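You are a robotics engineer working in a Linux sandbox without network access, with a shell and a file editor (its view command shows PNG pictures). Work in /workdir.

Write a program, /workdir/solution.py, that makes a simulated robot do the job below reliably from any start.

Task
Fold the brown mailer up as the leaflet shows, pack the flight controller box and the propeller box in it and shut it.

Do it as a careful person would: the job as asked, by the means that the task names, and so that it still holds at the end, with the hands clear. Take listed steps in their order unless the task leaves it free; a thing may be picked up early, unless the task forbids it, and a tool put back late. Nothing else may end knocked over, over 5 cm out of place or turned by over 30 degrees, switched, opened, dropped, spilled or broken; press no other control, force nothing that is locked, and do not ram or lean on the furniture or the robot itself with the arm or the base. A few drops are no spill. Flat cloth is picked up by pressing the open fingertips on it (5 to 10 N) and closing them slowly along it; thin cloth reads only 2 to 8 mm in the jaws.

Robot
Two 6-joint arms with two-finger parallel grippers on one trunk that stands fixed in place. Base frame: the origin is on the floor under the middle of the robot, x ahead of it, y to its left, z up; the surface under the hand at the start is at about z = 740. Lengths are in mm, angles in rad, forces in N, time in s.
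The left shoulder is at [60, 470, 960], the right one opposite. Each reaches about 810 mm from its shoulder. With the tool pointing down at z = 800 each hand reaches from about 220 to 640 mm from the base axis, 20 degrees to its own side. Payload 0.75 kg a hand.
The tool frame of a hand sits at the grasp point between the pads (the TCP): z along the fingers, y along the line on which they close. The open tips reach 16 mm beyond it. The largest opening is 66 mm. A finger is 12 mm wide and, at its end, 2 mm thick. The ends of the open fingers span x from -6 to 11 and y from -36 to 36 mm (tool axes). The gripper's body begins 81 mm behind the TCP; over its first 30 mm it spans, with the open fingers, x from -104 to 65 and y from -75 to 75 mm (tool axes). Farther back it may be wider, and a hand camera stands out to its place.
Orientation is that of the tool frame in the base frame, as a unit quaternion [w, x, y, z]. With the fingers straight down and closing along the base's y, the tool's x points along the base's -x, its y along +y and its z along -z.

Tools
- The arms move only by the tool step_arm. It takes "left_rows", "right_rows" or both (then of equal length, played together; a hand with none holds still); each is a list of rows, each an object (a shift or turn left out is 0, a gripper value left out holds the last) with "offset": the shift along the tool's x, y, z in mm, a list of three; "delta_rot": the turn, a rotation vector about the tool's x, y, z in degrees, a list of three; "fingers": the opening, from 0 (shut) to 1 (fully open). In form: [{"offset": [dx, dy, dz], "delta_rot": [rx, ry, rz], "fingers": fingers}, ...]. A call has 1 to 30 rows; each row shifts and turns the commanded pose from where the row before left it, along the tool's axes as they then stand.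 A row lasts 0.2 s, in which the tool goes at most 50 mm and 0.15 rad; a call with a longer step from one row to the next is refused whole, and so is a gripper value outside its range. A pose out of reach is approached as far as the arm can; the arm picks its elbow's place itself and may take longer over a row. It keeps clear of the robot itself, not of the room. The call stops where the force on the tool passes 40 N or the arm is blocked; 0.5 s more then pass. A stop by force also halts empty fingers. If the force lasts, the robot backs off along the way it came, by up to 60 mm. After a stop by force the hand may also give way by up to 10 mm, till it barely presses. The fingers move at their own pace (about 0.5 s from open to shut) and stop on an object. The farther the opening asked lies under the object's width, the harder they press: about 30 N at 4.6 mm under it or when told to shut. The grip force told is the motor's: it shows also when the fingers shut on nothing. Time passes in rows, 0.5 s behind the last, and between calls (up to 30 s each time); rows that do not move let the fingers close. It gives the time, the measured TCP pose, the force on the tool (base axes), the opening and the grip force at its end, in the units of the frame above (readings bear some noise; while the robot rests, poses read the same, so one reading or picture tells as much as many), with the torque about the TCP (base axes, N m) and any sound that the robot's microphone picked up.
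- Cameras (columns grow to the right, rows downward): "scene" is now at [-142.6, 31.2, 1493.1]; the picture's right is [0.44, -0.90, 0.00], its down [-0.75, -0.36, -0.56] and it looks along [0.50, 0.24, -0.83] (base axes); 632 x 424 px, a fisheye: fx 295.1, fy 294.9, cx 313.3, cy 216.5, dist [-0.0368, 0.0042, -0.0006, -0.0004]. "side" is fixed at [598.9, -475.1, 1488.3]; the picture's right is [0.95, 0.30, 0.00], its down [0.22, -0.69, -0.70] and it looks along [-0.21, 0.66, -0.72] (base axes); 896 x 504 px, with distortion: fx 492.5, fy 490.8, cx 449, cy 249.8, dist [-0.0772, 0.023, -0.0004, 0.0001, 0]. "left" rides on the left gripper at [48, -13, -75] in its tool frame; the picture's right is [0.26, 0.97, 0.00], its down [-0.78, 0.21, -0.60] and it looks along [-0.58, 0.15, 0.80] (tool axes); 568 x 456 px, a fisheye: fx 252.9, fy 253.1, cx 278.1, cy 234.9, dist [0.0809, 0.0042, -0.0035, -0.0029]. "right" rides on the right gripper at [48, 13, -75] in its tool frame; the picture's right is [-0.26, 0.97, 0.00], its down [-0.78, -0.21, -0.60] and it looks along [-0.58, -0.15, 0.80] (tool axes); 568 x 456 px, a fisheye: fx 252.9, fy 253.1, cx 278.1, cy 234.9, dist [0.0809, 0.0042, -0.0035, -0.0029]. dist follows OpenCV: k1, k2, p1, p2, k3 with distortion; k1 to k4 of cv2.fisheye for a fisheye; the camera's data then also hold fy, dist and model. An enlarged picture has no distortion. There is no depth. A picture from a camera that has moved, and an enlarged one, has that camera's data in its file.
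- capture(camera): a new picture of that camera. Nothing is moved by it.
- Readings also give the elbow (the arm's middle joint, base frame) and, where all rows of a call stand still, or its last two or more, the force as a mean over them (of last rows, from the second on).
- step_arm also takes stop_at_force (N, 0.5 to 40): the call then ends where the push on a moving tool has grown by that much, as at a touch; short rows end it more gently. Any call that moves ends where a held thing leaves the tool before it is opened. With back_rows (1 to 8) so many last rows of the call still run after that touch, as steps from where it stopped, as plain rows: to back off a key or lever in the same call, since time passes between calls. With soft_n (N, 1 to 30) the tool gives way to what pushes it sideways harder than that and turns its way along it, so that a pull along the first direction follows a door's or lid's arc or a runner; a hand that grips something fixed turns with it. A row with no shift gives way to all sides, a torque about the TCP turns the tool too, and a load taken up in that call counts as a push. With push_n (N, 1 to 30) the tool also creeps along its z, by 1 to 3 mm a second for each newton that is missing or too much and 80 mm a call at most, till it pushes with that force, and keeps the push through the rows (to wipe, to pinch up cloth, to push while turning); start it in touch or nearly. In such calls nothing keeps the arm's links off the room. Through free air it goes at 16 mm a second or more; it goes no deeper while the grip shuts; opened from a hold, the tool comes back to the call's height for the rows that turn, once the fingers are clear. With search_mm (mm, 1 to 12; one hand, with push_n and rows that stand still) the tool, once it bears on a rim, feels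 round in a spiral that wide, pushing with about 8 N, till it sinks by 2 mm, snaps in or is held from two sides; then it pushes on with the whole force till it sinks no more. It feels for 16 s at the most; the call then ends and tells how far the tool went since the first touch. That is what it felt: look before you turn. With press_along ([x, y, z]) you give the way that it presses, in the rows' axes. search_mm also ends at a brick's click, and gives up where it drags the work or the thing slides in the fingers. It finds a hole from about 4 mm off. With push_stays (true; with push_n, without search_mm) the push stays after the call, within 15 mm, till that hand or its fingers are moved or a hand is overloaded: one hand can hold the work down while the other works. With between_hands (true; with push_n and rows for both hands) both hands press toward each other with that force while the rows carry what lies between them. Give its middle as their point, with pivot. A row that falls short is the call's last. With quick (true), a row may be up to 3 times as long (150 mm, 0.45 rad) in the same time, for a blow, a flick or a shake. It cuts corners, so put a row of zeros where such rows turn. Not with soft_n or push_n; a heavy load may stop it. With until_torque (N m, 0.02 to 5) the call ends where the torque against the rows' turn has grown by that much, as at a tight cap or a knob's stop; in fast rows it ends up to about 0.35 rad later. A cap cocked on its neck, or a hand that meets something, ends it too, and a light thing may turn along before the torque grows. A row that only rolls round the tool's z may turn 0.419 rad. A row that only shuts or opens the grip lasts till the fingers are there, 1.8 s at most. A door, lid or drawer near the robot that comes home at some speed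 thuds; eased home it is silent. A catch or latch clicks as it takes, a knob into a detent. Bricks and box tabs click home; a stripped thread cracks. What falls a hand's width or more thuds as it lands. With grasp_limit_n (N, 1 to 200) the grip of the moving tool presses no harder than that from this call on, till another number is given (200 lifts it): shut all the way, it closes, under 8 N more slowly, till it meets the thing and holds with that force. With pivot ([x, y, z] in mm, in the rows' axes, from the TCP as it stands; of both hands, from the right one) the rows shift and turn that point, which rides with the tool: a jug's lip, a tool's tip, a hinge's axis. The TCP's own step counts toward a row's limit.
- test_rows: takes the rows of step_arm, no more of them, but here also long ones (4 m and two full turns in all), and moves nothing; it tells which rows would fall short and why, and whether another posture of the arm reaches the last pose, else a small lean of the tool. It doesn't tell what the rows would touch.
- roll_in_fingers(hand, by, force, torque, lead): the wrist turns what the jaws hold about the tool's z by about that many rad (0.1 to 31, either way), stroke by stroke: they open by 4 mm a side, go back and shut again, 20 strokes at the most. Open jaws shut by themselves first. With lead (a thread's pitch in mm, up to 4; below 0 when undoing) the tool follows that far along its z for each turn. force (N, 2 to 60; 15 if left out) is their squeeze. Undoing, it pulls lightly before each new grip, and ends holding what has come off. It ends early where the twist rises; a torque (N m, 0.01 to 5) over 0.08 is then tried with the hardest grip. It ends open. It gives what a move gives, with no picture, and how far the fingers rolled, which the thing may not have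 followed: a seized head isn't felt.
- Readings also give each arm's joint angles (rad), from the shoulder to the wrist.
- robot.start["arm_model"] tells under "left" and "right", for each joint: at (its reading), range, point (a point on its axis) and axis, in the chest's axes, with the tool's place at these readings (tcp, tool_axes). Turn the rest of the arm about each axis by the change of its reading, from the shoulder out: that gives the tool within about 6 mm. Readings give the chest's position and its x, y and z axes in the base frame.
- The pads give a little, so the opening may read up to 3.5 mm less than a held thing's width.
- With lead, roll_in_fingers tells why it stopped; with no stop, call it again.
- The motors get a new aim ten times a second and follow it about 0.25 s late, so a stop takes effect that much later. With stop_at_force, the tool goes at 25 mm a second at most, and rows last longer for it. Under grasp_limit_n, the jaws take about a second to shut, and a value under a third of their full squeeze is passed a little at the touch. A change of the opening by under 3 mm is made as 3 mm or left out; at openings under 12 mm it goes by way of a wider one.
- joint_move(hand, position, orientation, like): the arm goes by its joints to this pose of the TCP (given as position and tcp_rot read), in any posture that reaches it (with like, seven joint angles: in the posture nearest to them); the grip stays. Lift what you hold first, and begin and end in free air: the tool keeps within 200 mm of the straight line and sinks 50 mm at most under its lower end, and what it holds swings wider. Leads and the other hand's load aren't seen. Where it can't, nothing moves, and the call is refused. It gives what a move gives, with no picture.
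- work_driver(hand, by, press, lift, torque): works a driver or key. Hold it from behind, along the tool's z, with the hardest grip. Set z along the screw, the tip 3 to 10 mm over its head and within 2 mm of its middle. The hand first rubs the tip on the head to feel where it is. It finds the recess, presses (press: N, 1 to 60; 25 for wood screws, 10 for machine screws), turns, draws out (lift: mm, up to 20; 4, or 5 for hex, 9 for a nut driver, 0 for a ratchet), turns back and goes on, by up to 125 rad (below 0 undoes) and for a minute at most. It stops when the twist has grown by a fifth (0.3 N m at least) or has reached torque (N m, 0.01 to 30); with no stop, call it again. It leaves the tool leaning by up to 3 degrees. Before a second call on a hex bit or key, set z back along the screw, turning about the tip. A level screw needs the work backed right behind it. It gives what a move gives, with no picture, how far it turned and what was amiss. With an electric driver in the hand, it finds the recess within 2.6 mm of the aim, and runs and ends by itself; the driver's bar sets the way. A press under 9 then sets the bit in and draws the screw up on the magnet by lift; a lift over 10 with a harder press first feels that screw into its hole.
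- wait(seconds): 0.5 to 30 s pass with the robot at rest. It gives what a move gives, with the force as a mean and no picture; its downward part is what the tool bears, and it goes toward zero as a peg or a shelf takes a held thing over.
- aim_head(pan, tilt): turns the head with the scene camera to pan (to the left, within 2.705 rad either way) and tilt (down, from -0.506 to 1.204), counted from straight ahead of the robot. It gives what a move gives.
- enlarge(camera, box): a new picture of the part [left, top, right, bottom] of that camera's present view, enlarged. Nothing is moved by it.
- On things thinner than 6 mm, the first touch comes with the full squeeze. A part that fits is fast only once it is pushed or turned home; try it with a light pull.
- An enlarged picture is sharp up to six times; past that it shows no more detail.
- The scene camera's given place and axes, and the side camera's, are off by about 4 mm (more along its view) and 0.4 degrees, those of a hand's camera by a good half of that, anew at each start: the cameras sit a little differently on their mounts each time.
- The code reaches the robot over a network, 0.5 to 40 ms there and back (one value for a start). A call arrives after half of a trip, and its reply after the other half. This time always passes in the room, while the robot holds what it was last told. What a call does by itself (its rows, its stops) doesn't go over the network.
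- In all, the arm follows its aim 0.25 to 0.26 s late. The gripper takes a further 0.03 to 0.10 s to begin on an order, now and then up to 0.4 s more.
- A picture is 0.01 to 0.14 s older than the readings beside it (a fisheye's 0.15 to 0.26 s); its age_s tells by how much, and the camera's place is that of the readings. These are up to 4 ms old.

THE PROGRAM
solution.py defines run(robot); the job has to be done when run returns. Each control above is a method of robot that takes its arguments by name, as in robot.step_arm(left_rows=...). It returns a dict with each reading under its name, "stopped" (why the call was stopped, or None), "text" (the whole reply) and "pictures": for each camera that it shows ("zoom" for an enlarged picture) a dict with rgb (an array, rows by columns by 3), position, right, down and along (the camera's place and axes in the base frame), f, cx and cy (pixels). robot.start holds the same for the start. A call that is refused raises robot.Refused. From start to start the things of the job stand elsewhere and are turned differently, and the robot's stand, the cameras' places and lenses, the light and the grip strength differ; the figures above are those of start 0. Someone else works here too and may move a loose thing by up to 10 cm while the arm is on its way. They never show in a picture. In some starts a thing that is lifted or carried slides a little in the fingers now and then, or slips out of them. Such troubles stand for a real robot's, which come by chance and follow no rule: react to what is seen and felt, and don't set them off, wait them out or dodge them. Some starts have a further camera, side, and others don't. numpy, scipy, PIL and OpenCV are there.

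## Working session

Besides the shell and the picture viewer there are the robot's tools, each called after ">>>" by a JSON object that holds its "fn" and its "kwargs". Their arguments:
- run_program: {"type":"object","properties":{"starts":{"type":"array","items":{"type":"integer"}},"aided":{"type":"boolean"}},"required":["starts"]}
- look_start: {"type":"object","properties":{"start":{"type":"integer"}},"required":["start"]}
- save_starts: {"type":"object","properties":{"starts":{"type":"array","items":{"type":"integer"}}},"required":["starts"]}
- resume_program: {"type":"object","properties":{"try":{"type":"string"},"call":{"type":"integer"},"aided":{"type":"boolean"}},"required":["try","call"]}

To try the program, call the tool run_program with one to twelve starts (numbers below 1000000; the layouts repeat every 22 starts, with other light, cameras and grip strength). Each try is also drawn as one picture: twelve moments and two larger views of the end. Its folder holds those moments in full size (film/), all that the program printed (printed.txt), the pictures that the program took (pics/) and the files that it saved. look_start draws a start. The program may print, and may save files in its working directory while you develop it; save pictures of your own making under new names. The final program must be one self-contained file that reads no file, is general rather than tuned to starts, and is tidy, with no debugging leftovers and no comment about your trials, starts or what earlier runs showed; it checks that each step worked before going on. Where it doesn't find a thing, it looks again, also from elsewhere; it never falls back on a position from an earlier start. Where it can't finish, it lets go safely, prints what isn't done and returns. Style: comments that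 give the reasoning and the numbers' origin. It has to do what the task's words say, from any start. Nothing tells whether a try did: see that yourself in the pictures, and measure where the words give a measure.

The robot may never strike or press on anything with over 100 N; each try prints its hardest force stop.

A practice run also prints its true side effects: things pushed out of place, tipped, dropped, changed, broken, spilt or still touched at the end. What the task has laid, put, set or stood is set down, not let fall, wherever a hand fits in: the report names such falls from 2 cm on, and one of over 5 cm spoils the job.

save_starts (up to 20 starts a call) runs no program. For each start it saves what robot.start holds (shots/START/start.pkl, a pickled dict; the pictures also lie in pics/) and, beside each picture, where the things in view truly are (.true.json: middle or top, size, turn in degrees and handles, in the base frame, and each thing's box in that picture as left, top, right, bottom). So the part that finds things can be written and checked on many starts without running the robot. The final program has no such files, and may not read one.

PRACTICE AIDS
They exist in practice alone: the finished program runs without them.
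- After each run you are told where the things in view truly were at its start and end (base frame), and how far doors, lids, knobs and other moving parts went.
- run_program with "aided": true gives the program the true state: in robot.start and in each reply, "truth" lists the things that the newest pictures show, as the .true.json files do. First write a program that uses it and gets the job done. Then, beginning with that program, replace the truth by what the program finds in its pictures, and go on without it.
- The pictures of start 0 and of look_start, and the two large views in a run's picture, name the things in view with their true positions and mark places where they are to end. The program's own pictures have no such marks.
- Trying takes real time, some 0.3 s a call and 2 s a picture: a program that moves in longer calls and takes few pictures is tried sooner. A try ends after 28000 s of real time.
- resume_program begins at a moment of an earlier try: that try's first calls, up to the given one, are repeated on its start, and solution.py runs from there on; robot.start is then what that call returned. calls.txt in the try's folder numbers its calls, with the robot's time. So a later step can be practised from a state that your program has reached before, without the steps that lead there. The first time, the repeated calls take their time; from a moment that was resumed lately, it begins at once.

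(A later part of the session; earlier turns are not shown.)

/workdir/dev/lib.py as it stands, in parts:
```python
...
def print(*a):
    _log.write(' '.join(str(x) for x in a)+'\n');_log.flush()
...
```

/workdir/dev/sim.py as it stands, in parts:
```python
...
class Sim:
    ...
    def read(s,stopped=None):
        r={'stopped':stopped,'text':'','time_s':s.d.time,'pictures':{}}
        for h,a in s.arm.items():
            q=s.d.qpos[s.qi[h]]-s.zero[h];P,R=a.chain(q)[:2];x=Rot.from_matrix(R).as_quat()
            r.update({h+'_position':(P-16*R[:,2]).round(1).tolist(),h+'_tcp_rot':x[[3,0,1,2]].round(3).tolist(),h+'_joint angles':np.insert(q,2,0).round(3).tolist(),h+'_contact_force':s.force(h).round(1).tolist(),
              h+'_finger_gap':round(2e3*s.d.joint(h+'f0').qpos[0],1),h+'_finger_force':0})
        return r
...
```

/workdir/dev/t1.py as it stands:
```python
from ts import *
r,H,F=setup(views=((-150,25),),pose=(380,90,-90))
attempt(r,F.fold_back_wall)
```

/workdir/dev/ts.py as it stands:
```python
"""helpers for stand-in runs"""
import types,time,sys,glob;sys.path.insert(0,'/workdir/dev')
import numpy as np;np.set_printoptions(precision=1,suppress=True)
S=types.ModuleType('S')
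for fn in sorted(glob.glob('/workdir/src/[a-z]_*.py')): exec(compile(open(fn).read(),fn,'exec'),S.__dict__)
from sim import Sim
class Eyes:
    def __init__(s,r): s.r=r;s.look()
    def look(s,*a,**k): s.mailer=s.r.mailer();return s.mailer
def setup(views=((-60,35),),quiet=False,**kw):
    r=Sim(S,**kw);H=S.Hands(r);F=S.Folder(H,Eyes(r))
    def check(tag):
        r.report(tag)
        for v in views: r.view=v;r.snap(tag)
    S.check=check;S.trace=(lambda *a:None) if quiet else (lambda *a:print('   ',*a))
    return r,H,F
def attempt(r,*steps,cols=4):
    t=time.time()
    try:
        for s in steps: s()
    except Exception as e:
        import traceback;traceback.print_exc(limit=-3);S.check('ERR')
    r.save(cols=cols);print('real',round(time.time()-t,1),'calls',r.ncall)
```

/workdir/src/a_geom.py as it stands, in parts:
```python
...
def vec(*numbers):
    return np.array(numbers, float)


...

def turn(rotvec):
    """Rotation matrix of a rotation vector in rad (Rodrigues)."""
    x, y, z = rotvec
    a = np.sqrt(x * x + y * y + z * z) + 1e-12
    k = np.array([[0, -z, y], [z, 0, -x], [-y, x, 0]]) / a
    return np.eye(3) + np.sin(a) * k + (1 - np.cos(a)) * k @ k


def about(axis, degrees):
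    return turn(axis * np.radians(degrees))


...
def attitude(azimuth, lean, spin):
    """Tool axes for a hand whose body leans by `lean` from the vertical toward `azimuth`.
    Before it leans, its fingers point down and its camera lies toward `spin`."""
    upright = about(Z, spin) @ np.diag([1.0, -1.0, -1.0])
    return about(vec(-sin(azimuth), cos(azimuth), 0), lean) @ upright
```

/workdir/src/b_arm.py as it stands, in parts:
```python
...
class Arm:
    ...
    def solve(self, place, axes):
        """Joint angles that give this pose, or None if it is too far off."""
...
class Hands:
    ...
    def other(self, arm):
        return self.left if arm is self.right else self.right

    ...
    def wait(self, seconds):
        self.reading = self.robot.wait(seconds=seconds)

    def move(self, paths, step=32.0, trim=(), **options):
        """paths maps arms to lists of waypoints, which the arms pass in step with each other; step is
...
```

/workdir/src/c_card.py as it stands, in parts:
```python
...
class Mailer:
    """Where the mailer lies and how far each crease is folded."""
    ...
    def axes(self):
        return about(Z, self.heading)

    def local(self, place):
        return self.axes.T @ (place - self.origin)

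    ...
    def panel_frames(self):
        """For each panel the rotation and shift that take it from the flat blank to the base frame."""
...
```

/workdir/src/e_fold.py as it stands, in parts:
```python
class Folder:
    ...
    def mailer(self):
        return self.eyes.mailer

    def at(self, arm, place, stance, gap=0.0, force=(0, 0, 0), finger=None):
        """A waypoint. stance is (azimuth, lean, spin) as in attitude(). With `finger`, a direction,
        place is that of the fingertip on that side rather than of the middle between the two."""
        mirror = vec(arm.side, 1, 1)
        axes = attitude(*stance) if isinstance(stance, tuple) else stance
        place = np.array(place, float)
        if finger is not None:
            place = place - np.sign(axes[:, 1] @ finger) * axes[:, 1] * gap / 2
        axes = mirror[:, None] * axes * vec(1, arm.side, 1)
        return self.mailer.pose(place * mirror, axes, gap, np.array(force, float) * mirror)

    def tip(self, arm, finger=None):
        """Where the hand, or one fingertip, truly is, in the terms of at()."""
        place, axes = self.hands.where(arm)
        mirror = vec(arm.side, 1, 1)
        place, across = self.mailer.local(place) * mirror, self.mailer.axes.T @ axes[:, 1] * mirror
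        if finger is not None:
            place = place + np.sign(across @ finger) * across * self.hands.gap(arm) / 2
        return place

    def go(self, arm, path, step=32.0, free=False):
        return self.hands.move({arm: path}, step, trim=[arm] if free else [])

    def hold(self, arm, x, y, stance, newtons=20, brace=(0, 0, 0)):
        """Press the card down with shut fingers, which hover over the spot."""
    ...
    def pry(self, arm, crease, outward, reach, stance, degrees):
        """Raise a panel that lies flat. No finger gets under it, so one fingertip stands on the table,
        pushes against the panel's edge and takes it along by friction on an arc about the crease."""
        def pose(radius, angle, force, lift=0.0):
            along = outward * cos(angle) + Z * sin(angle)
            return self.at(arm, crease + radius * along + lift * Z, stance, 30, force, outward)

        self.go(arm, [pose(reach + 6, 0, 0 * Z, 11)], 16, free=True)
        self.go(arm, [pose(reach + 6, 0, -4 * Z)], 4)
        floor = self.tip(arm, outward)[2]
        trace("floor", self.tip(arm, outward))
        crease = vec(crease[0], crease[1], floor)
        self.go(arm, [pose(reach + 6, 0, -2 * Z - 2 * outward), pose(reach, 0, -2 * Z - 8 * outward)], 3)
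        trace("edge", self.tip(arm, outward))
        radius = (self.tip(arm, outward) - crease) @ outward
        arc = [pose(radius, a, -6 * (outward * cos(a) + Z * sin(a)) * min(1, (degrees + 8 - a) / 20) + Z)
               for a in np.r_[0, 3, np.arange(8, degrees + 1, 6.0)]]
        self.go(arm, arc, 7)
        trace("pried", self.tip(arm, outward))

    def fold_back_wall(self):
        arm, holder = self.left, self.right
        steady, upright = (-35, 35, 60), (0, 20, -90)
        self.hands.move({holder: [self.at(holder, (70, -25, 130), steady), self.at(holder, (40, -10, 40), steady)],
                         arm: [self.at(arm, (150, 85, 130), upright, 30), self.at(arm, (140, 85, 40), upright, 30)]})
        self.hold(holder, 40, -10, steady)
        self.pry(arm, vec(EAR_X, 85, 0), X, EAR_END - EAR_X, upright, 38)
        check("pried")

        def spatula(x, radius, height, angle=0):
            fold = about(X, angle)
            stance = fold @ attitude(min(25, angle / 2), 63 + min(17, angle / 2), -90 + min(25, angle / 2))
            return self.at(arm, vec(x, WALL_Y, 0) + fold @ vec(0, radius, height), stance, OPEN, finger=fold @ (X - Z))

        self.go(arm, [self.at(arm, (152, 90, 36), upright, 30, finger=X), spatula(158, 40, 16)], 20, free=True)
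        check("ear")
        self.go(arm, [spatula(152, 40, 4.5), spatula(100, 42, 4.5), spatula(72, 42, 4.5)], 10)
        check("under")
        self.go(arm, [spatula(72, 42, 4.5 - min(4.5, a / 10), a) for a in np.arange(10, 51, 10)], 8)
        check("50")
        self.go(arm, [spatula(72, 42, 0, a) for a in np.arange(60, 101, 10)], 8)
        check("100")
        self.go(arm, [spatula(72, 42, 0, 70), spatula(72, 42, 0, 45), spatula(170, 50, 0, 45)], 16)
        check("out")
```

```bash
cd /workdir/dev && cat > plan.py <<'EOF'
"""static clearance of a gripper pose, and search for stances"""
from ts import *
from ts import S
from scipy.spatial import ConvexHull
import cv2
A=np.array;X,Y,Z=np.eye(3)
def grid(o,step=6):
    lo,hi=o.min(0),o.max(0);g=np.stack(np.meshgrid(np.arange(lo[0],hi[0],step*2),np.arange(lo[1],hi[1],step*2)),-1).reshape(-1,2)
    g=[p for p in g if cv2.pointPolygonTest(o.astype(np.float32),tuple(map(float,p)),False)>0]
    for a,b in zip(o,np.roll(o,-1,0)): g+=list(np.linspace(a,b,int(np.linalg.norm(b-a)/step)+2))
    return np.c_[A(g),np.full(len(g),1.4)]
PTS={n:grid(p.outline) for n,p in S.PANELS.items()}
def cloud(M):
    fr=M.panel_frames();return np.vstack([PTS[n]@fr[n][0].T+fr[n][1] for n in PTS])
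def boxes(sg): return A([[[-24,-76,-115],[14,76,-90]],[[-42,-30,-150],[20,30,-115]],[[-118,-21,-156],[-63,21,-112]],[[-70,-12,-150],[-40,12,-130]],[[36,13*sg-14,-112],[65,13*sg+14,-85]],[[-30,-30,-246],[30,30,-150]]],float)
FV=A([(x,y,z) for z,xs,ys in((-14,(-10,8),(1.5,7)),(-58,(-28,21),(6,27)),(-69,(-32,24),(7.5,28)),(-92,(-24,14),(7.5,28))) for x in xs for y in ys],float)
FE=np.unique(ConvexHull(FV).equations.round(4),axis=0)
def corners(sg): return A([[b[i,0],b[j,1],b[k,2]] for b in boxes(sg) for i in(0,1) for j in(0,1) for k in(0,1)])
COR={s:corners(s) for s in(-1,1)};BOX={s:boxes(s) for s in(-1,1)}
def hand_points(arm,pose):
    P=[np.stack(np.meshgrid(*[np.linspace(b[0,i],b[1,i],int((b[1,i]-b[0,i])/18)+2) for i in range(3)]),-1).reshape(-1,3) for b in BOX[arm.side]]
    for t in(-1,1): P.append((FV+[0,pose.gap/2,0])*[1,t,1]);P.append(A([[0,t*pose.gap/2,0]]))
    return np.vstack(P)@pose.axes.T+pose.place
def clear(arm,pose,pts):
    """joint margin, body clearance, finger shaft clearance"""
    q=arm.solve(pose.place,pose.axes)
    if q is None: return -1,-50,-50,None
    jm=min((q-S.JOINT_RANGE[:,0]).min(),((S.JOINT_RANGE[:,1]-q)*A([1,3,1,1,1,1])).min())
    L=(pts-pose.place)@pose.axes;L=L[(np.abs(L[:,1])<105)&(L[:,2]<5)&(L[:,0]<95)];B=BOX[arm.side]
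    body=30;fing=30
    if len(L):
        d=np.maximum(B[None,:,0]-L[:,None],L[:,None]-B[None,:,1]);body=(np.linalg.norm(np.maximum(d,0),axis=2)+np.minimum(d.max(2),0)).min()
        K=L.copy();K[:,1]=np.abs(K[:,1])-pose.gap/2;fing=(K@FE[:,:3].T+FE[:,3]).max(1).min()
    C=COR[arm.side]@pose.axes.T+pose.place
    body=min(body,(C[:,2]-743-16*((C[:,1]<-160)|(C[:,1]>400))).min(),np.maximum(C[:,0]-150,C[:,2]-833).min())
    return jm,body,fing,q
def search(F,arm,items,gap=0,finger=None,other=None,fixed=False,n=1500,seed=0,fw=4,show=4,x0=None):
    """items: (place, angles); the stance runs linearly from first to last"""
    M=F.mailer;clouds=[]
    for p,ang in items:
        c=cloud(S.Mailer(M.origin[0],M.origin[1],M.heading,ang))
        clouds.append(c if other is None else np.vstack([c,hand_points(F.hands.other(arm),other)]))
    T=np.linspace(0,1,len(items))
    def ev(x,v=False,cut=-1e9):
        sc=[]
        for t,(p,_),c in zip(T,items,clouds):
            st=tuple(x[:3]+(0 if fixed else t)*x[3:]);jm,b,f,q=clear(arm,F.at(arm,p,st,gap,finger=finger),c);sc.append(min(jm*100,b,f*fw+4,25))
            if v: print('     ',np.round(st),'jm %.2f body %.0f finger %.1f'%(jm,b,f),None if q is None else np.array2string(q,precision=2))
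            if sc[-1]<cut: return sc[-1]
        return min(sc)+.05*np.mean(sc)-.004*np.abs(x[3:]).sum()*(not fixed)
    rng=np.random.default_rng(seed);pop=[]
    for i in range(n):
        x=np.r_[rng.uniform([-180,0,-180],[180,85,180]),rng.normal(size=3)*[30,15,30]] if x0 is None else A(x0)+rng.normal(size=6)*12
        pop.append((ev(x,cut=-25),x))
    pop.sort(key=lambda a:-a[0]);out=[]
    for s,x in pop[:show*2]:
        s=ev(x)
        for i in range(260):
            y=x+rng.normal(size=6)*(14 if i<100 else 4)*(rng.random(6)<.5);e=ev(y,cut=s-2)
            if e>s: s,x=e,y
        out.append((s,x))
    out.sort(key=lambda a:-a[0])
    for s,x in out[:show]: print('  score %.1f'%s,np.round(x[:3]),'' if fixed else np.round(x[:3]+x[3:]))
    ev(out[0][1],True);return out[0][1]
def view(F,arm,items,stances,gap=0,finger=None,other=None):
    M=F.mailer
    for t,(p,ang) in zip(np.linspace(0,1,len(items)),items):
        c=cloud(S.Mailer(M.origin[0],M.origin[1],M.heading,ang))
        if other is not None: c=np.vstack([c,hand_points(F.hands.other(arm),other)])
        st=tuple(A(stances[0])*(1-t)+A(stances[-1])*t);jm,b,f,q=clear(arm,F.at(arm,p,st,gap,finger=finger),c)
        print('     ',np.round(p),np.round(st),'jm %.2f body %.0f finger %.1f'%(jm,b,f),None if q is None else np.array2string(q,precision=2))
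EOF
cat > p1.py <<'EOF'
from plan import *
from plan import S
r,H,F=setup(pose=(380,90,-90));c,s=S.cos,S.sin
wall=lambda a,x=74,R=44,h=5:A([x,56.5+R*c(a)+h*s(a),1.4+R*s(a)-h*c(a)])
print('back wall phase 2')
search(F,H.left,[(wall(a),{'back':a,'left back ear':12}) for a in(45,70,100,130,160)])
print('holder for it')
search(F,H.right,[(A([140,10,3.]),{'back':a}) for a in(90,120,140,155,165)],fixed=True)
print('holder phase 1')
search(F,H.right,[(A([40,-10,3.]),{'back':a}) for a in(70,85,100,108)],fixed=True)
EOF
time python3 p1.py
```

```text
back wall phase 2
  score -7.4 [-67.  29. 184.] [-24.   2. 184.]
  score -7.7 [-46.  35. 150.] [-55.   1. 204.]
  score -9.4 [ 36.  14. 152.] [ 42.  23. 251.]
  score -10.5 [42. 56. 21.] [63. 56. 27.]
      [-67.  29. 184.] jm 0.15 body 52 finger 4.7 [ 0.7   0.56  1.85 -0.56  0.27  2.71]
      [-56.  23. 184.] jm 0.29 body -7 finger -1.6 [ 0.67  0.53  1.82 -0.07  0.41  2.24]
      [-45.  16. 184.] jm 0.45 body -7 finger -2.8 [0.67 0.51 1.78 0.05 0.57 2.13]
      [-34.   9. 184.] jm 0.59 body -5 finger 6.4 [0.7  0.54 1.74 0.07 0.71 2.15]
      [-24.   2. 184.] jm 0.70 body 62 finger 13.4 [0.73 0.6  1.68 0.02 0.82 2.21]
holder for it
  score 21.4 [-12.  41.  31.] 
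  score 21.1 [-12.  41.  30.] 
  score 20.8 [-10.  41.  34.] 
  score 18.3 [-13.  46. -42.] 
      [-12.  41.  31.] jm 0.20 body 21 finger 4.3 [ 0.75  0.7   1.83  1.59  0.38 -2.82]
      [-12.  41.  31.] jm 0.20 body 21 finger 4.3 [ 0.75  0.7   1.83  1.59  0.38 -2.82]
      [-12.  41.  31.] jm 0.20 body 21 finger 4.3 [ 0.75  0.7   1.83  1.59  0.38 -2.82]
      [-12.  41.  31.] jm 0.20 body 21 finger 4.1 [ 0.75  0.7   1.83  1.59  0.38 -2.82]
      [-12.  41.  31.] jm 0.20 body 21 finger 4.3 [ 0.75  0.7   1.83  1.59  0.38 -2.82]
holder phase 1
  score 26.2 [-94.  34.  59.] 
  score 26.2 [-93.  37.  35.] 
  score 26.2 [-81.  37. 143.] 
  score 26.2 [-91.  36. 143.] 
      [-94.  34.  59.] jm 0.42 body 27 finger 7.7 [ 1.23  1.07  0.96 -0.68  1.05 -1.05]
      [-94.  34.  59.] jm 0.42 body 27 finger 7.7 [ 1.23  1.07  0.96 -0.68  1.05 -1.05]
      [-94.  34.  59.] jm 0.42 body 27 finger 7.7 [ 1.23  1.07  0.96 -0.68  1.05 -1.05]
      [-94.  34.  59.] jm 0.42 body 27 finger 7.7 [ 1.23  1.07  0.96 -0.68  1.05 -1.05]
real	0m13.296s
user	0m13.356s
sys	0m0.076s
```

```bash
cd /workdir/dev && cat > p1.py <<'EOF'
from plan import *
from plan import S
r,H,F=setup(pose=(380,90,-90));c,s=S.cos,S.sin
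wall=lambda a,x=76,R=44,h=4:A([x,56.5+R*c(a)+h*s(a),1.4+R*s(a)-h*c(a)])
for az,ln,sp in((30,68,30),(30,68,-60),(20,70,-70),(15,70,-75),(25,65,-65),(25,55,-65),(25,45,-65),(25,55,-30)):
    print(az,ln,sp)
    view(F,H.left,[(wall(a),{'back':a,'left back ear':14}) for a in(50,70,90,110,135,160)],[(az,ln,sp)])
EOF
time python3 p1.py | cut -c1-120
```

```text
30 68 30
      [76. 88. 33.] [30. 68. 30.] jm 0.34 body 1 finger -4.9 [ 0.25  1.09  1.17  1.11  1.52 -2.31]
      [76. 75. 41.] [30. 68. 30.] jm 0.51 body 10 finger -2.8 [ 0.26  1.03  1.27  1.11  1.5  -2.34]
      [76. 60. 45.] [30. 68. 30.] jm 0.65 body 14 finger 2.4 [ 0.27  0.99  1.36  1.12  1.48 -2.37]
      [76. 45. 44.] [30. 68. 30.] jm 0.60 body 13 finger 5.1 [ 0.27  0.95  1.44  1.13  1.45 -2.42]
      [76. 28. 35.] [30. 68. 30.] jm 0.55 body 4 finger 4.7 [ 0.28  0.94  1.52  1.15  1.42 -2.47]
      [76. 17. 20.] [30. 68. 30.] jm 0.50 body -11 finger 3.5 [ 0.29  0.96  1.56  1.16  1.39 -2.52]
30 68 -60
      [76. 88. 33.] [ 30.  68. -60.] jm 0.34 body -8 finger -11.0 [ 0.25  1.09  1.17  1.11  1.52 -0.74]
      [76. 75. 41.] [ 30.  68. -60.] jm 0.51 body -10 finger -1.6 [ 0.26  1.03  1.27  1.11  1.5  -0.76]
      [76. 60. 45.] [ 30.  68. -60.] jm 0.66 body 6 finger 2.3 [ 0.27  0.99  1.36  1.12  1.48 -0.8 ]
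      [76. 45. 44.] [ 30.  68. -60.] jm 0.72 body 4 finger 4.7 [ 0.27  0.95  1.44  1.13  1.45 -0.85]
      [76. 28. 35.] [ 30.  68. -60.] jm 0.75 body -4 finger 4.9 [ 0.28  0.94  1.52  1.15  1.42 -0.9 ]
      [76. 17. 20.] [ 30.  68. -60.] jm 0.75 body -20 finger 4.0 [ 0.29  0.96  1.56  1.16  1.39 -0.95]
20 70 -70
      [76. 88. 33.] [ 20.  70. -70.] jm 0.56 body -11 finger -8.4 [ 0.23  1.02  1.38  1.25  1.39 -0.82]
      [76. 75. 41.] [ 20.  70. -70.] jm 0.72 body -7 finger -2.9 [ 0.24  0.97  1.46  1.26  1.38 -0.84]
      [76. 60. 45.] [ 20.  70. -70.] jm 0.81 body 2 finger 0.3 [ 0.25  0.92  1.54  1.27  1.36 -0.88]
      [76. 45. 44.] [ 20.  70. -70.] jm 0.82 body 0 finger 2.6 [ 0.25  0.9   1.61  1.29  1.35 -0.92]
      [76. 28. 35.] [ 20.  70. -70.] jm 0.85 body -8 finger 3.5 [ 0.26  0.89  1.68  1.31  1.32 -0.98]
      [76. 17. 20.] [ 20.  70. -70.] jm 0.86 body -23 finger 3.3 [ 0.27  0.91  1.71  1.33  1.31 -1.04]
15 70 -75
      [76. 88. 33.] [ 15.  70. -75.] jm 0.68 body -11 finger -7.9 [ 0.23  0.98  1.48  1.32  1.32 -0.86]
      [76. 75. 41.] [ 15.  70. -75.] jm 0.83 body -6 finger -4.5 [ 0.24  0.93  1.55  1.33  1.31 -0.88]
      [76. 60. 45.] [ 15.  70. -75.] jm 0.87 body 2 finger -0.9 [ 0.24  0.89  1.63  1.35  1.3  -0.92]
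      [76. 45. 44.] [ 15.  70. -75.] jm 0.88 body 0 finger 1.4 [ 0.25  0.86  1.7   1.37  1.29 -0.96]
      [76. 28. 35.] [ 15.  70. -75.] jm 0.90 body -8 finger 2.7 [ 0.26  0.86  1.76  1.39  1.27 -1.03]
      [76. 17. 20.] [ 15.  70. -75.] jm 0.91 body -23 finger 2.9 [ 0.27  0.89  1.79  1.42  1.26 -1.08]
25 65 -65
      [76. 88. 33.] [ 25.  65. -65.] jm 0.57 body -5 finger -9.9 [ 0.25  1.01  1.3   1.13  1.4  -0.75]
      [76. 75. 41.] [ 25.  65. -65.] jm 0.73 body -12 finger -5.4 [ 0.26  0.96  1.39  1.14  1.39 -0.77]
      [76. 60. 45.] [ 25.  65. -65.] jm 0.80 body 12 finger 1.0 [ 0.27  0.92  1.47  1.15  1.37 -0.81]
      [76. 45. 44.] [ 25.  65. -65.] jm 0.83 body 10 finger 3.8 [ 0.28  0.89  1.55  1.16  1.34 -0.85]
      [76. 28. 35.] [ 25.  65. -65.] jm 0.86 body 1 finger 4.7 [ 0.29  0.87  1.62  1.19  1.31 -0.91]
      [76. 17. 20.] [ 25.  65. -65.] jm 0.88 body -14 finger 4.5 [ 0.29  0.89  1.66  1.21  1.29 -0.96]
25 55 -65
      [76. 88. 33.] [ 25.  55. -65.] jm 0.83 body -6 finger -7.9 [ 0.29  0.93  1.35  1.01  1.28 -0.67]
      [76. 75. 41.] [ 25.  55. -65.] jm 0.90 body -11 finger -10.8 [ 0.3   0.88  1.43  1.02  1.27 -0.69]
      [76. 60. 45.] [ 25.  55. -65.] jm 0.93 body 4 finger -0.6 [ 0.31  0.83  1.51  1.03  1.24 -0.72]
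      [76. 45. 44.] [ 25.  55. -65.] jm 0.96 body 12 finger 3.9 [ 0.32  0.8   1.59  1.05  1.21 -0.76]
      [76. 28. 35.] [ 25.  55. -65.] jm 0.99 body 22 finger 5.3 [ 0.33  0.79  1.66  1.08  1.18 -0.81]
      [76. 17. 20.] [ 25.  55. -65.] jm 1.02 body 7 finger 6.2 [ 0.34  0.8   1.7   1.11  1.15 -0.86]
25 45 -65
      [76. 88. 33.] [ 25.  45. -65.] jm 0.99 body -6 finger -4.8 [ 0.34  0.85  1.39  0.87  1.18 -0.57]
      [76. 75. 41.] [ 25.  45. -65.] jm 1.01 body -12 finger -9.6 [ 0.35  0.8   1.46  0.88  1.16 -0.58]
      [76. 60. 45.] [ 25.  45. -65.] jm 1.01 body -2 finger -3.4 [ 0.36  0.76  1.54  0.89  1.13 -0.6 ]
      [76. 45. 44.] [ 25.  45. -65.] jm 0.98 body 1 finger 4.0 [ 0.37  0.73  1.61  0.91  1.1  -0.63]
      [76. 28. 35.] [ 25.  45. -65.] jm 0.94 body 30 finger 6.3 [ 0.38  0.71  1.69  0.95  1.06 -0.68]
      [76. 17. 20.] [ 25.  45. -65.] jm 0.90 body 27 finger 8.1 [ 0.39  0.72  1.73  0.98  1.02 -0.73]
25 55 -30
      [76. 88. 33.] [ 25.  55. -30.] jm 0.83 body -4 finger -1.9 [ 0.29  0.93  1.35  1.01  1.28 -1.28]
      [76. 75. 41.] [ 25.  55. -30.] jm 0.90 body -9 finger -10.9 [ 0.3   0.88  1.43  1.02  1.27 -1.3 ]
      [76. 60. 45.] [ 25.  55. -30.] jm 0.93 body -12 finger -0.9 [ 0.31  0.83  1.51  1.03  1.24 -1.33]
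      [76. 45. 44.] [ 25.  55. -30.] jm 0.96 body 7 finger 2.3 [ 0.32  0.8   1.59  1.05  1.21 -1.37]
      [76. 28. 35.] [ 25.  55. -30.] jm 0.99 body 26 finger 5.9 [ 0.33  0.79  1.66  1.08  1.18 -1.42]
      [76. 17. 20.] [ 25.  55. -30.] jm 1.02 body 11 finger 5.5 [ 0.34  0.8   1.7   1.11  1.15 -1.48]
real	0m0.717s
user	0m0.804s
sys	0m0.075s
```

```bash
cd /workdir/dev && cat > p1.py <<'EOF'
from plan import *
from plan import S
r,H,F=setup(pose=(380,90,-90));c,s=S.cos,S.sin
wall=lambda a,x=74,R=44,h=5:A([x,56.5+R*c(a)+h*s(a),1.4+R*s(a)-h*c(a)])
search(F,H.left,[(wall(a),{'back':a,'left back ear':20,'left wing':10}) for a in(52,58,64,70,78,86,95)],x0=[38,66,38,0,0,0],n=200,fw=2)
search(F,H.left,[(wall(a),{'back':a,'left back ear':14}) for a in(95,110,125,140,152,165)],x0=[33,64,30,0,-25,0],n=200)
EOF
time python3 p1.py | cut -c1-120
```

```text
  score -1.0 [41. 66. 63.] [42. 66. 61.]
  score -1.0 [42. 65. 67.] [45. 66. 76.]
  score -1.2 [42. 66. 65.] [46. 65. 67.]
  score -1.5 [39. 67. 69.] [44. 68. 21.]
      [41. 66. 63.] jm -0.00 body -1 finger -2.6 [ 0.28  1.21  0.9   0.99  1.7  -2.61]
      [41. 66. 62.] jm 0.07 body 3 finger -1.9 [ 0.29  1.18  0.93  0.99  1.69 -2.61]
      [41. 66. 62.] jm 0.13 body 6 finger -0.8 [ 0.29  1.16  0.96  0.99  1.68 -2.62]
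      [42. 66. 62.] jm 0.19 body 8 finger 0.3 [ 0.29  1.14  1.    0.99  1.68 -2.62]
      [42. 66. 62.] jm 0.27 body 11 finger 1.5 [ 0.3   1.12  1.04  0.98  1.66 -2.63]
      [42. 66. 61.] jm 0.34 body 13 finger 2.8 [ 0.3   1.09  1.09  0.98  1.65 -2.64]
      [42. 66. 61.] jm 0.37 body 14 finger 4.9 [ 0.3   1.07  1.14  0.98  1.63 -2.65]
  score 26.2 [56. 51. 74.] [56. 44. 77.]
  score 26.2 [50. 56. 52.] [50. 46. 52.]
  score 26.2 [46. 57. 42.] [46. 46. 42.]
  score 26.2 [48. 57. 40.] [47. 45. 41.]
      [56. 51. 74.] jm 0.41 body 27 finger 5.7 [ 0.39  1.06  0.97  0.71  1.68 -2.61]
      [56. 50. 75.] jm 0.38 body 43 finger 9.0 [ 0.4   1.    1.08  0.7   1.62 -2.64]
      [56. 48. 75.] jm 0.34 body 41 finger 12.0 [ 0.42  0.96  1.16  0.68  1.56 -2.68]
      [56. 47. 76.] jm 0.32 body 37 finger 12.1 [ 0.43  0.94  1.24  0.68  1.5  -2.7 ]
      [56. 46. 76.] jm 0.30 body 32 finger 10.8 [ 0.44  0.92  1.28  0.67  1.46 -2.72]
      [56. 44. 77.] jm 0.28 body 26 finger 9.0 [ 0.45  0.91  1.32  0.66  1.41 -2.74]
real	0m6.826s
user	0m6.907s
sys	0m0.092s
```

```bash
cd /workdir && python3 - <<'EOF'
s=open('src/e_fold.py').read()
s=s.replace('force=(0, 0, 0), finger=None):','force=(0, 0, 0), finger=0):')
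s=s.replace('''With `finger`, a direction,
        place is that of the fingertip on that side rather than of the middle between the two."""''','''With finger = +1 or -1,
        place is that of the fingertip on that side of the tool's y axis, not of the middle between the two."""''')
s=s.replace('''        place = np.array(place, float)
        if finger is not None:
            place = place - np.sign(axes[:, 1] @ finger) * axes[:, 1] * gap / 2
''','''        place = np.array(place, float) - finger * axes[:, 1] * gap / 2
''')
s=s.replace('def tip(self, arm, finger=None)','def tip(self, arm, finger=0)')
s=s.replace('''        place, across = self.mailer.local(place) * mirror, self.mailer.axes.T @ axes[:, 1] * mirror
        if finger is not None:
            place = place + np.sign(across @ finger) * across * self.hands.gap(arm) / 2
        return place
''','''        return self.mailer.local(place + finger * arm.side * axes[:, 1] * self.hands.gap(arm) / 2) * mirror
''')
s=s.replace('''        def pose(radius, angle, force, lift=0.0):''','''        finger = np.sign(attitude(*stance)[:, 1] @ outward)

        def pose(radius, angle, force, lift=0.0):''').replace('stance, 30, force, outward)','stance, 30, force, finger)').replace('self.tip(arm, outward)','self.tip(arm, finger)')
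open('src/e_fold.py','w').write(s)
s=open('dev/plan.py').read().replace('finger=None','finger=0');open('dev/plan.py','w').write(s)
EOF
cd dev; cat > p1.py <<'EOF'
from plan import *
from plan import S
r,H,F=setup(pose=(372,90,-90));c,s=S.cos,S.sin
wall=lambda a,x=74,R=44,h=3:A([x,56.5+R*c(a)+h*s(a),1.4+R*s(a)-h*c(a)+max(0,6-a/3)])
it=lambda As:[(wall(a),{'back':a,'left back ear':20 if a<60 else 14}) for a in As]
search(F,H.left,it((0,10,20,30,40,50,60)),66,-1,x0=[0,60,-90,20,10,60],n=200,fw=3)
search(F,H.left,it((60,68,76,84,92,100)),66,-1,x0=[20,70,-30,25,-10,70],n=200)
search(F,H.left,it((100,110,120,130,140,148,156,165)),66,-1,x0=[45,58,45,10,-15,10],n=200)
EOF
time python3 p1.py | cut -c1-120
```

```text
  score 25.7 [ 62.   3. -43.] [ 79. -42.  41.]
  score 25.5 [-41.  12. -64.] [-91.  33.   3.]
  score 16.8 [-65.  19. -40.] [-62.  26. -16.]
  score 16.3 [ -39.   52. -115.] [-42.  50. -55.]
      [ 62.   3. -43.] jm 0.90 body 80 finger 15.2 [ 0.68  0.81  1.32  0.05  1.02 -0.16]
      [ 65.  -5. -29.] jm 0.80 body 79 finger 11.5 [ 0.73  0.76  1.44 -0.1   0.92 -0.27]
      [ 67. -12. -15.] jm 0.70 body 75 finger 8.8 [ 0.78  0.71  1.55 -0.27  0.82 -0.35]
      [ 70. -20.  -1.] jm 0.62 body 65 finger 8.8 [ 0.82  0.67  1.66 -0.48  0.74 -0.38]
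      [ 73. -27.  13.] jm 0.56 body 55 finger 8.0 [ 0.86  0.63  1.76 -0.73  0.68 -0.37]
      [ 76. -35.  27.] jm 0.54 body 48 finger 7.3 [ 0.9   0.61  1.86 -1.01  0.66 -0.32]
      [ 79. -42.  41.] jm 0.56 body 33 finger 7.1 [ 0.93  0.6   1.95 -1.29  0.68 -0.26]
  score 18.8 [  9.  78. -28.] [33. 66. 30.]
  score 18.6 [  6.  77. -29.] [53. 73. 33.]
  score 18.3 [  7.  78. -27.] [50. 67. 46.]
  score 18.2 [  9.  77. -25.] [26. 68. 16.]
      [  9.  78. -28.] jm 0.83 body 18 finger 4.0 [ 0.24  0.87  1.78  1.54  1.34 -2.  ]
      [ 14.  75. -16.] jm 0.82 body 20 finger 5.3 [ 0.24  0.86  1.74  1.44  1.35 -2.07]
      [18. 73. -5.] jm 0.80 body 18 finger 6.7 [ 0.24  0.86  1.7   1.34  1.37 -2.15]
      [23. 71.  7.] jm 0.78 body 18 finger 8.1 [ 0.25  0.86  1.66  1.25  1.39 -2.24]
      [28. 69. 19.] jm 0.69 body 19 finger 8.7 [ 0.26  0.87  1.62  1.16  1.41 -2.33]
      [33. 66. 30.] jm 0.58 body 18 finger 9.0 [ 0.27  0.88  1.57  1.08  1.44 -2.44]
  score 26.2 [60. 49. 51.] [60. 48. 51.]
  score 26.2 [62. 47. 56.] [61. 45. 56.]
  score 26.2 [69. 48. 59.] [68. 47. 61.]
  score 26.2 [74. 49. 61.] [72. 47. 62.]
      [60. 49. 51.] jm 0.56 body 31 finger 5.4 [ 0.39  0.92  1.23  0.64  1.61 -2.27]
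      [60. 49. 51.] jm 0.59 body 42 finger 5.9 [ 0.39  0.9   1.28  0.64  1.58 -2.28]
      [60. 49. 51.] jm 0.62 body 49 finger 6.9 [ 0.4   0.88  1.32  0.64  1.55 -2.29]
      [60. 49. 51.] jm 0.65 body 46 finger 7.8 [ 0.4   0.87  1.36  0.64  1.52 -2.3 ]
      [60. 48. 51.] jm 0.67 body 41 finger 8.1 [ 0.41  0.86  1.39  0.65  1.5  -2.31]
      [60. 48. 51.] jm 0.70 body 37 finger 8.5 [ 0.41  0.86  1.42  0.65  1.47 -2.32]
      [60. 48. 51.] jm 0.70 body 32 finger 10.0 [ 0.42  0.86  1.43  0.65  1.45 -2.32]
      [60. 48. 51.] jm 0.69 body 26 finger 9.2 [ 0.42  0.87  1.45  0.65  1.43 -2.33]
real	0m12.792s
user	0m12.821s
sys	0m0.092s
```

```bash
cd /workdir && python3 - <<'EOF'
s=open('src/e_fold.py').read()
i=s.index('    def fold_back_wall')
s=s[:i]+'''    def fold_back_wall(self):
        arm, holder = self.left, self.right
        steady, upright = (-75, 35, 30), (0, 20, -90)
        self.hands.move({holder: [self.at(holder, (70, -25, 130), steady), self.at(holder, (40, -20, 40), steady)],
                         arm: [self.at(arm, (150, 85, 130), upright, 30), self.at(arm, (140, 85, 40), upright, 30)]})
        self.hold(holder, 40, -20, steady)
        self.pry(arm, vec(EAR_X, 85, 0), X, EAR_END - EAR_X, upright, 38)
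        check("pried")

        def under(angle, x=72, lift=0):
            stance = blend(angle, {0: (0, 60, -90), 25: (3, 71, -68), 60: (9, 77, -28), 100: (33, 63, 28),
                                   130: (55, 49, 50), 165: (60, 47, 51)})
            back = blend(angle, {0: (-4.5,), 45: (0,), 90: (7,), 165: (5,)})[0]
            place = vec(x, WALL_Y, lift) + about(X, angle) @ vec(0, 44, -back)
            return self.at(arm, place, stance, OPEN, finger=-1)

        self.go(arm, [self.at(arm, (152, 90, 36), upright, 30, finger=-1), under(0, 158, 11)], 20, free=True)
        check("ear")
        self.go(arm, [under(0, 152), under(0, 100), under(0)], 10)
        check("under")
        self.go(arm, [under(a) for a in range(10, 61, 10)], 8)
        check("60")
        self.go(arm, [under(a) for a in range(70, 121, 10)], 8)
        check("120")
        self.go(holder, [self.at(holder, (40, -22, 15), steady), self.at(holder, (130, -70, 50), steady),
                         self.at(holder, (200, -70, 90), steady)])
        check("left")
        self.go(arm, [under(a) for a in range(128, 161, 8)], 8)
        self.hands.wait(4)
        check("160")
        self.go(arm, [under(a) for a in range(150, 79, -10)], 12)
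        self.go(arm, [under(80, 190, 20)])
        check("out")
'''
open('src/e_fold.py','w').write(s)
s=open('src/a_geom.py').read()
s=s.replace('''def turn(rotvec)''','''def blend(at, table):
    """Linear interpolation in a table that maps numbers to tuples."""
    return tuple(np.interp(at, list(table), column) for column in zip(*table.values()))


def turn(rotvec)''')
open('src/a_geom.py','w').write(s)
EOF
cd dev; sed -i 's/380,90/372,90/' t1.py; python3 t1.py
```

```text
    floor [149.2  84.1   0.6]
    edge [142.3  83.7   1.1]
    pried [132.1  84.2  32.6]
[pried] t14 M(373,90,-90) tilt0 LBE=37/13
      hits right f~base 17.9, left f~table 10.8, left f~left back ear 10.1
[ear] t17 M(373,90,-90) tilt0 LBE=12/13
      hits right f~base 12.8, left f~left back ear 1.1
[under] t20 M(372,90,-91) tilt0 back=8/0 lid=-8/0 LBE=26/13
      hits right f~base 21.8, left f~left back ear 3.1, left f~back 3.3, left f~table 4.1
      NEAR left rail~table 10
[60] t22 M(372,90,-91) tilt0 back=54/24 lid=-6/0 LBE=13/13
      hits right f~base 18.9, left f~left back ear 3.0, left f~back 3.4
      NEAR left rail~table 7
[120] t25 M(372,90,-91) tilt0 back=102/53 lid=2/0 LBE=12/13
      hits right f~base 16.4, left f~back 4.5
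[left] t28 M(336,67,-79) tilt0 back=56/54 LBE=13/13 LW=8/0
      hits right f~base 14.6, left f~back 4.1, left rail~left wing 0.3, left f~left wing 0.2
      NEAR left rail~left wing -0, left motor~left wing 9, right rail~plate 11
[160] t34 M(329,61,-76) tilt0 back=59/54 lid=4/0 LBE=13/13 LW=9/0
      hits left rail~left wing 0.2, left f~left wing 0.4, left motor~left wing 1.5
      NEAR left rail~left wing -0, left motor~left wing -0, left d405~left wing 0, left mount~left wing 10
[out] t38 M(346,60,-81) tilt0 back=42/54 lid=-7/0 LBE=28/29
      hits left motor~left wing 0.2, left rail~left wing 0.2, left f~left back ear 7.8, left f~left wing 2.4
      NEAR left rail~left wing -0, left motor~left wing -0, left d405~left wing 7, left mount~left wing 11
real 9.8 calls 17
```

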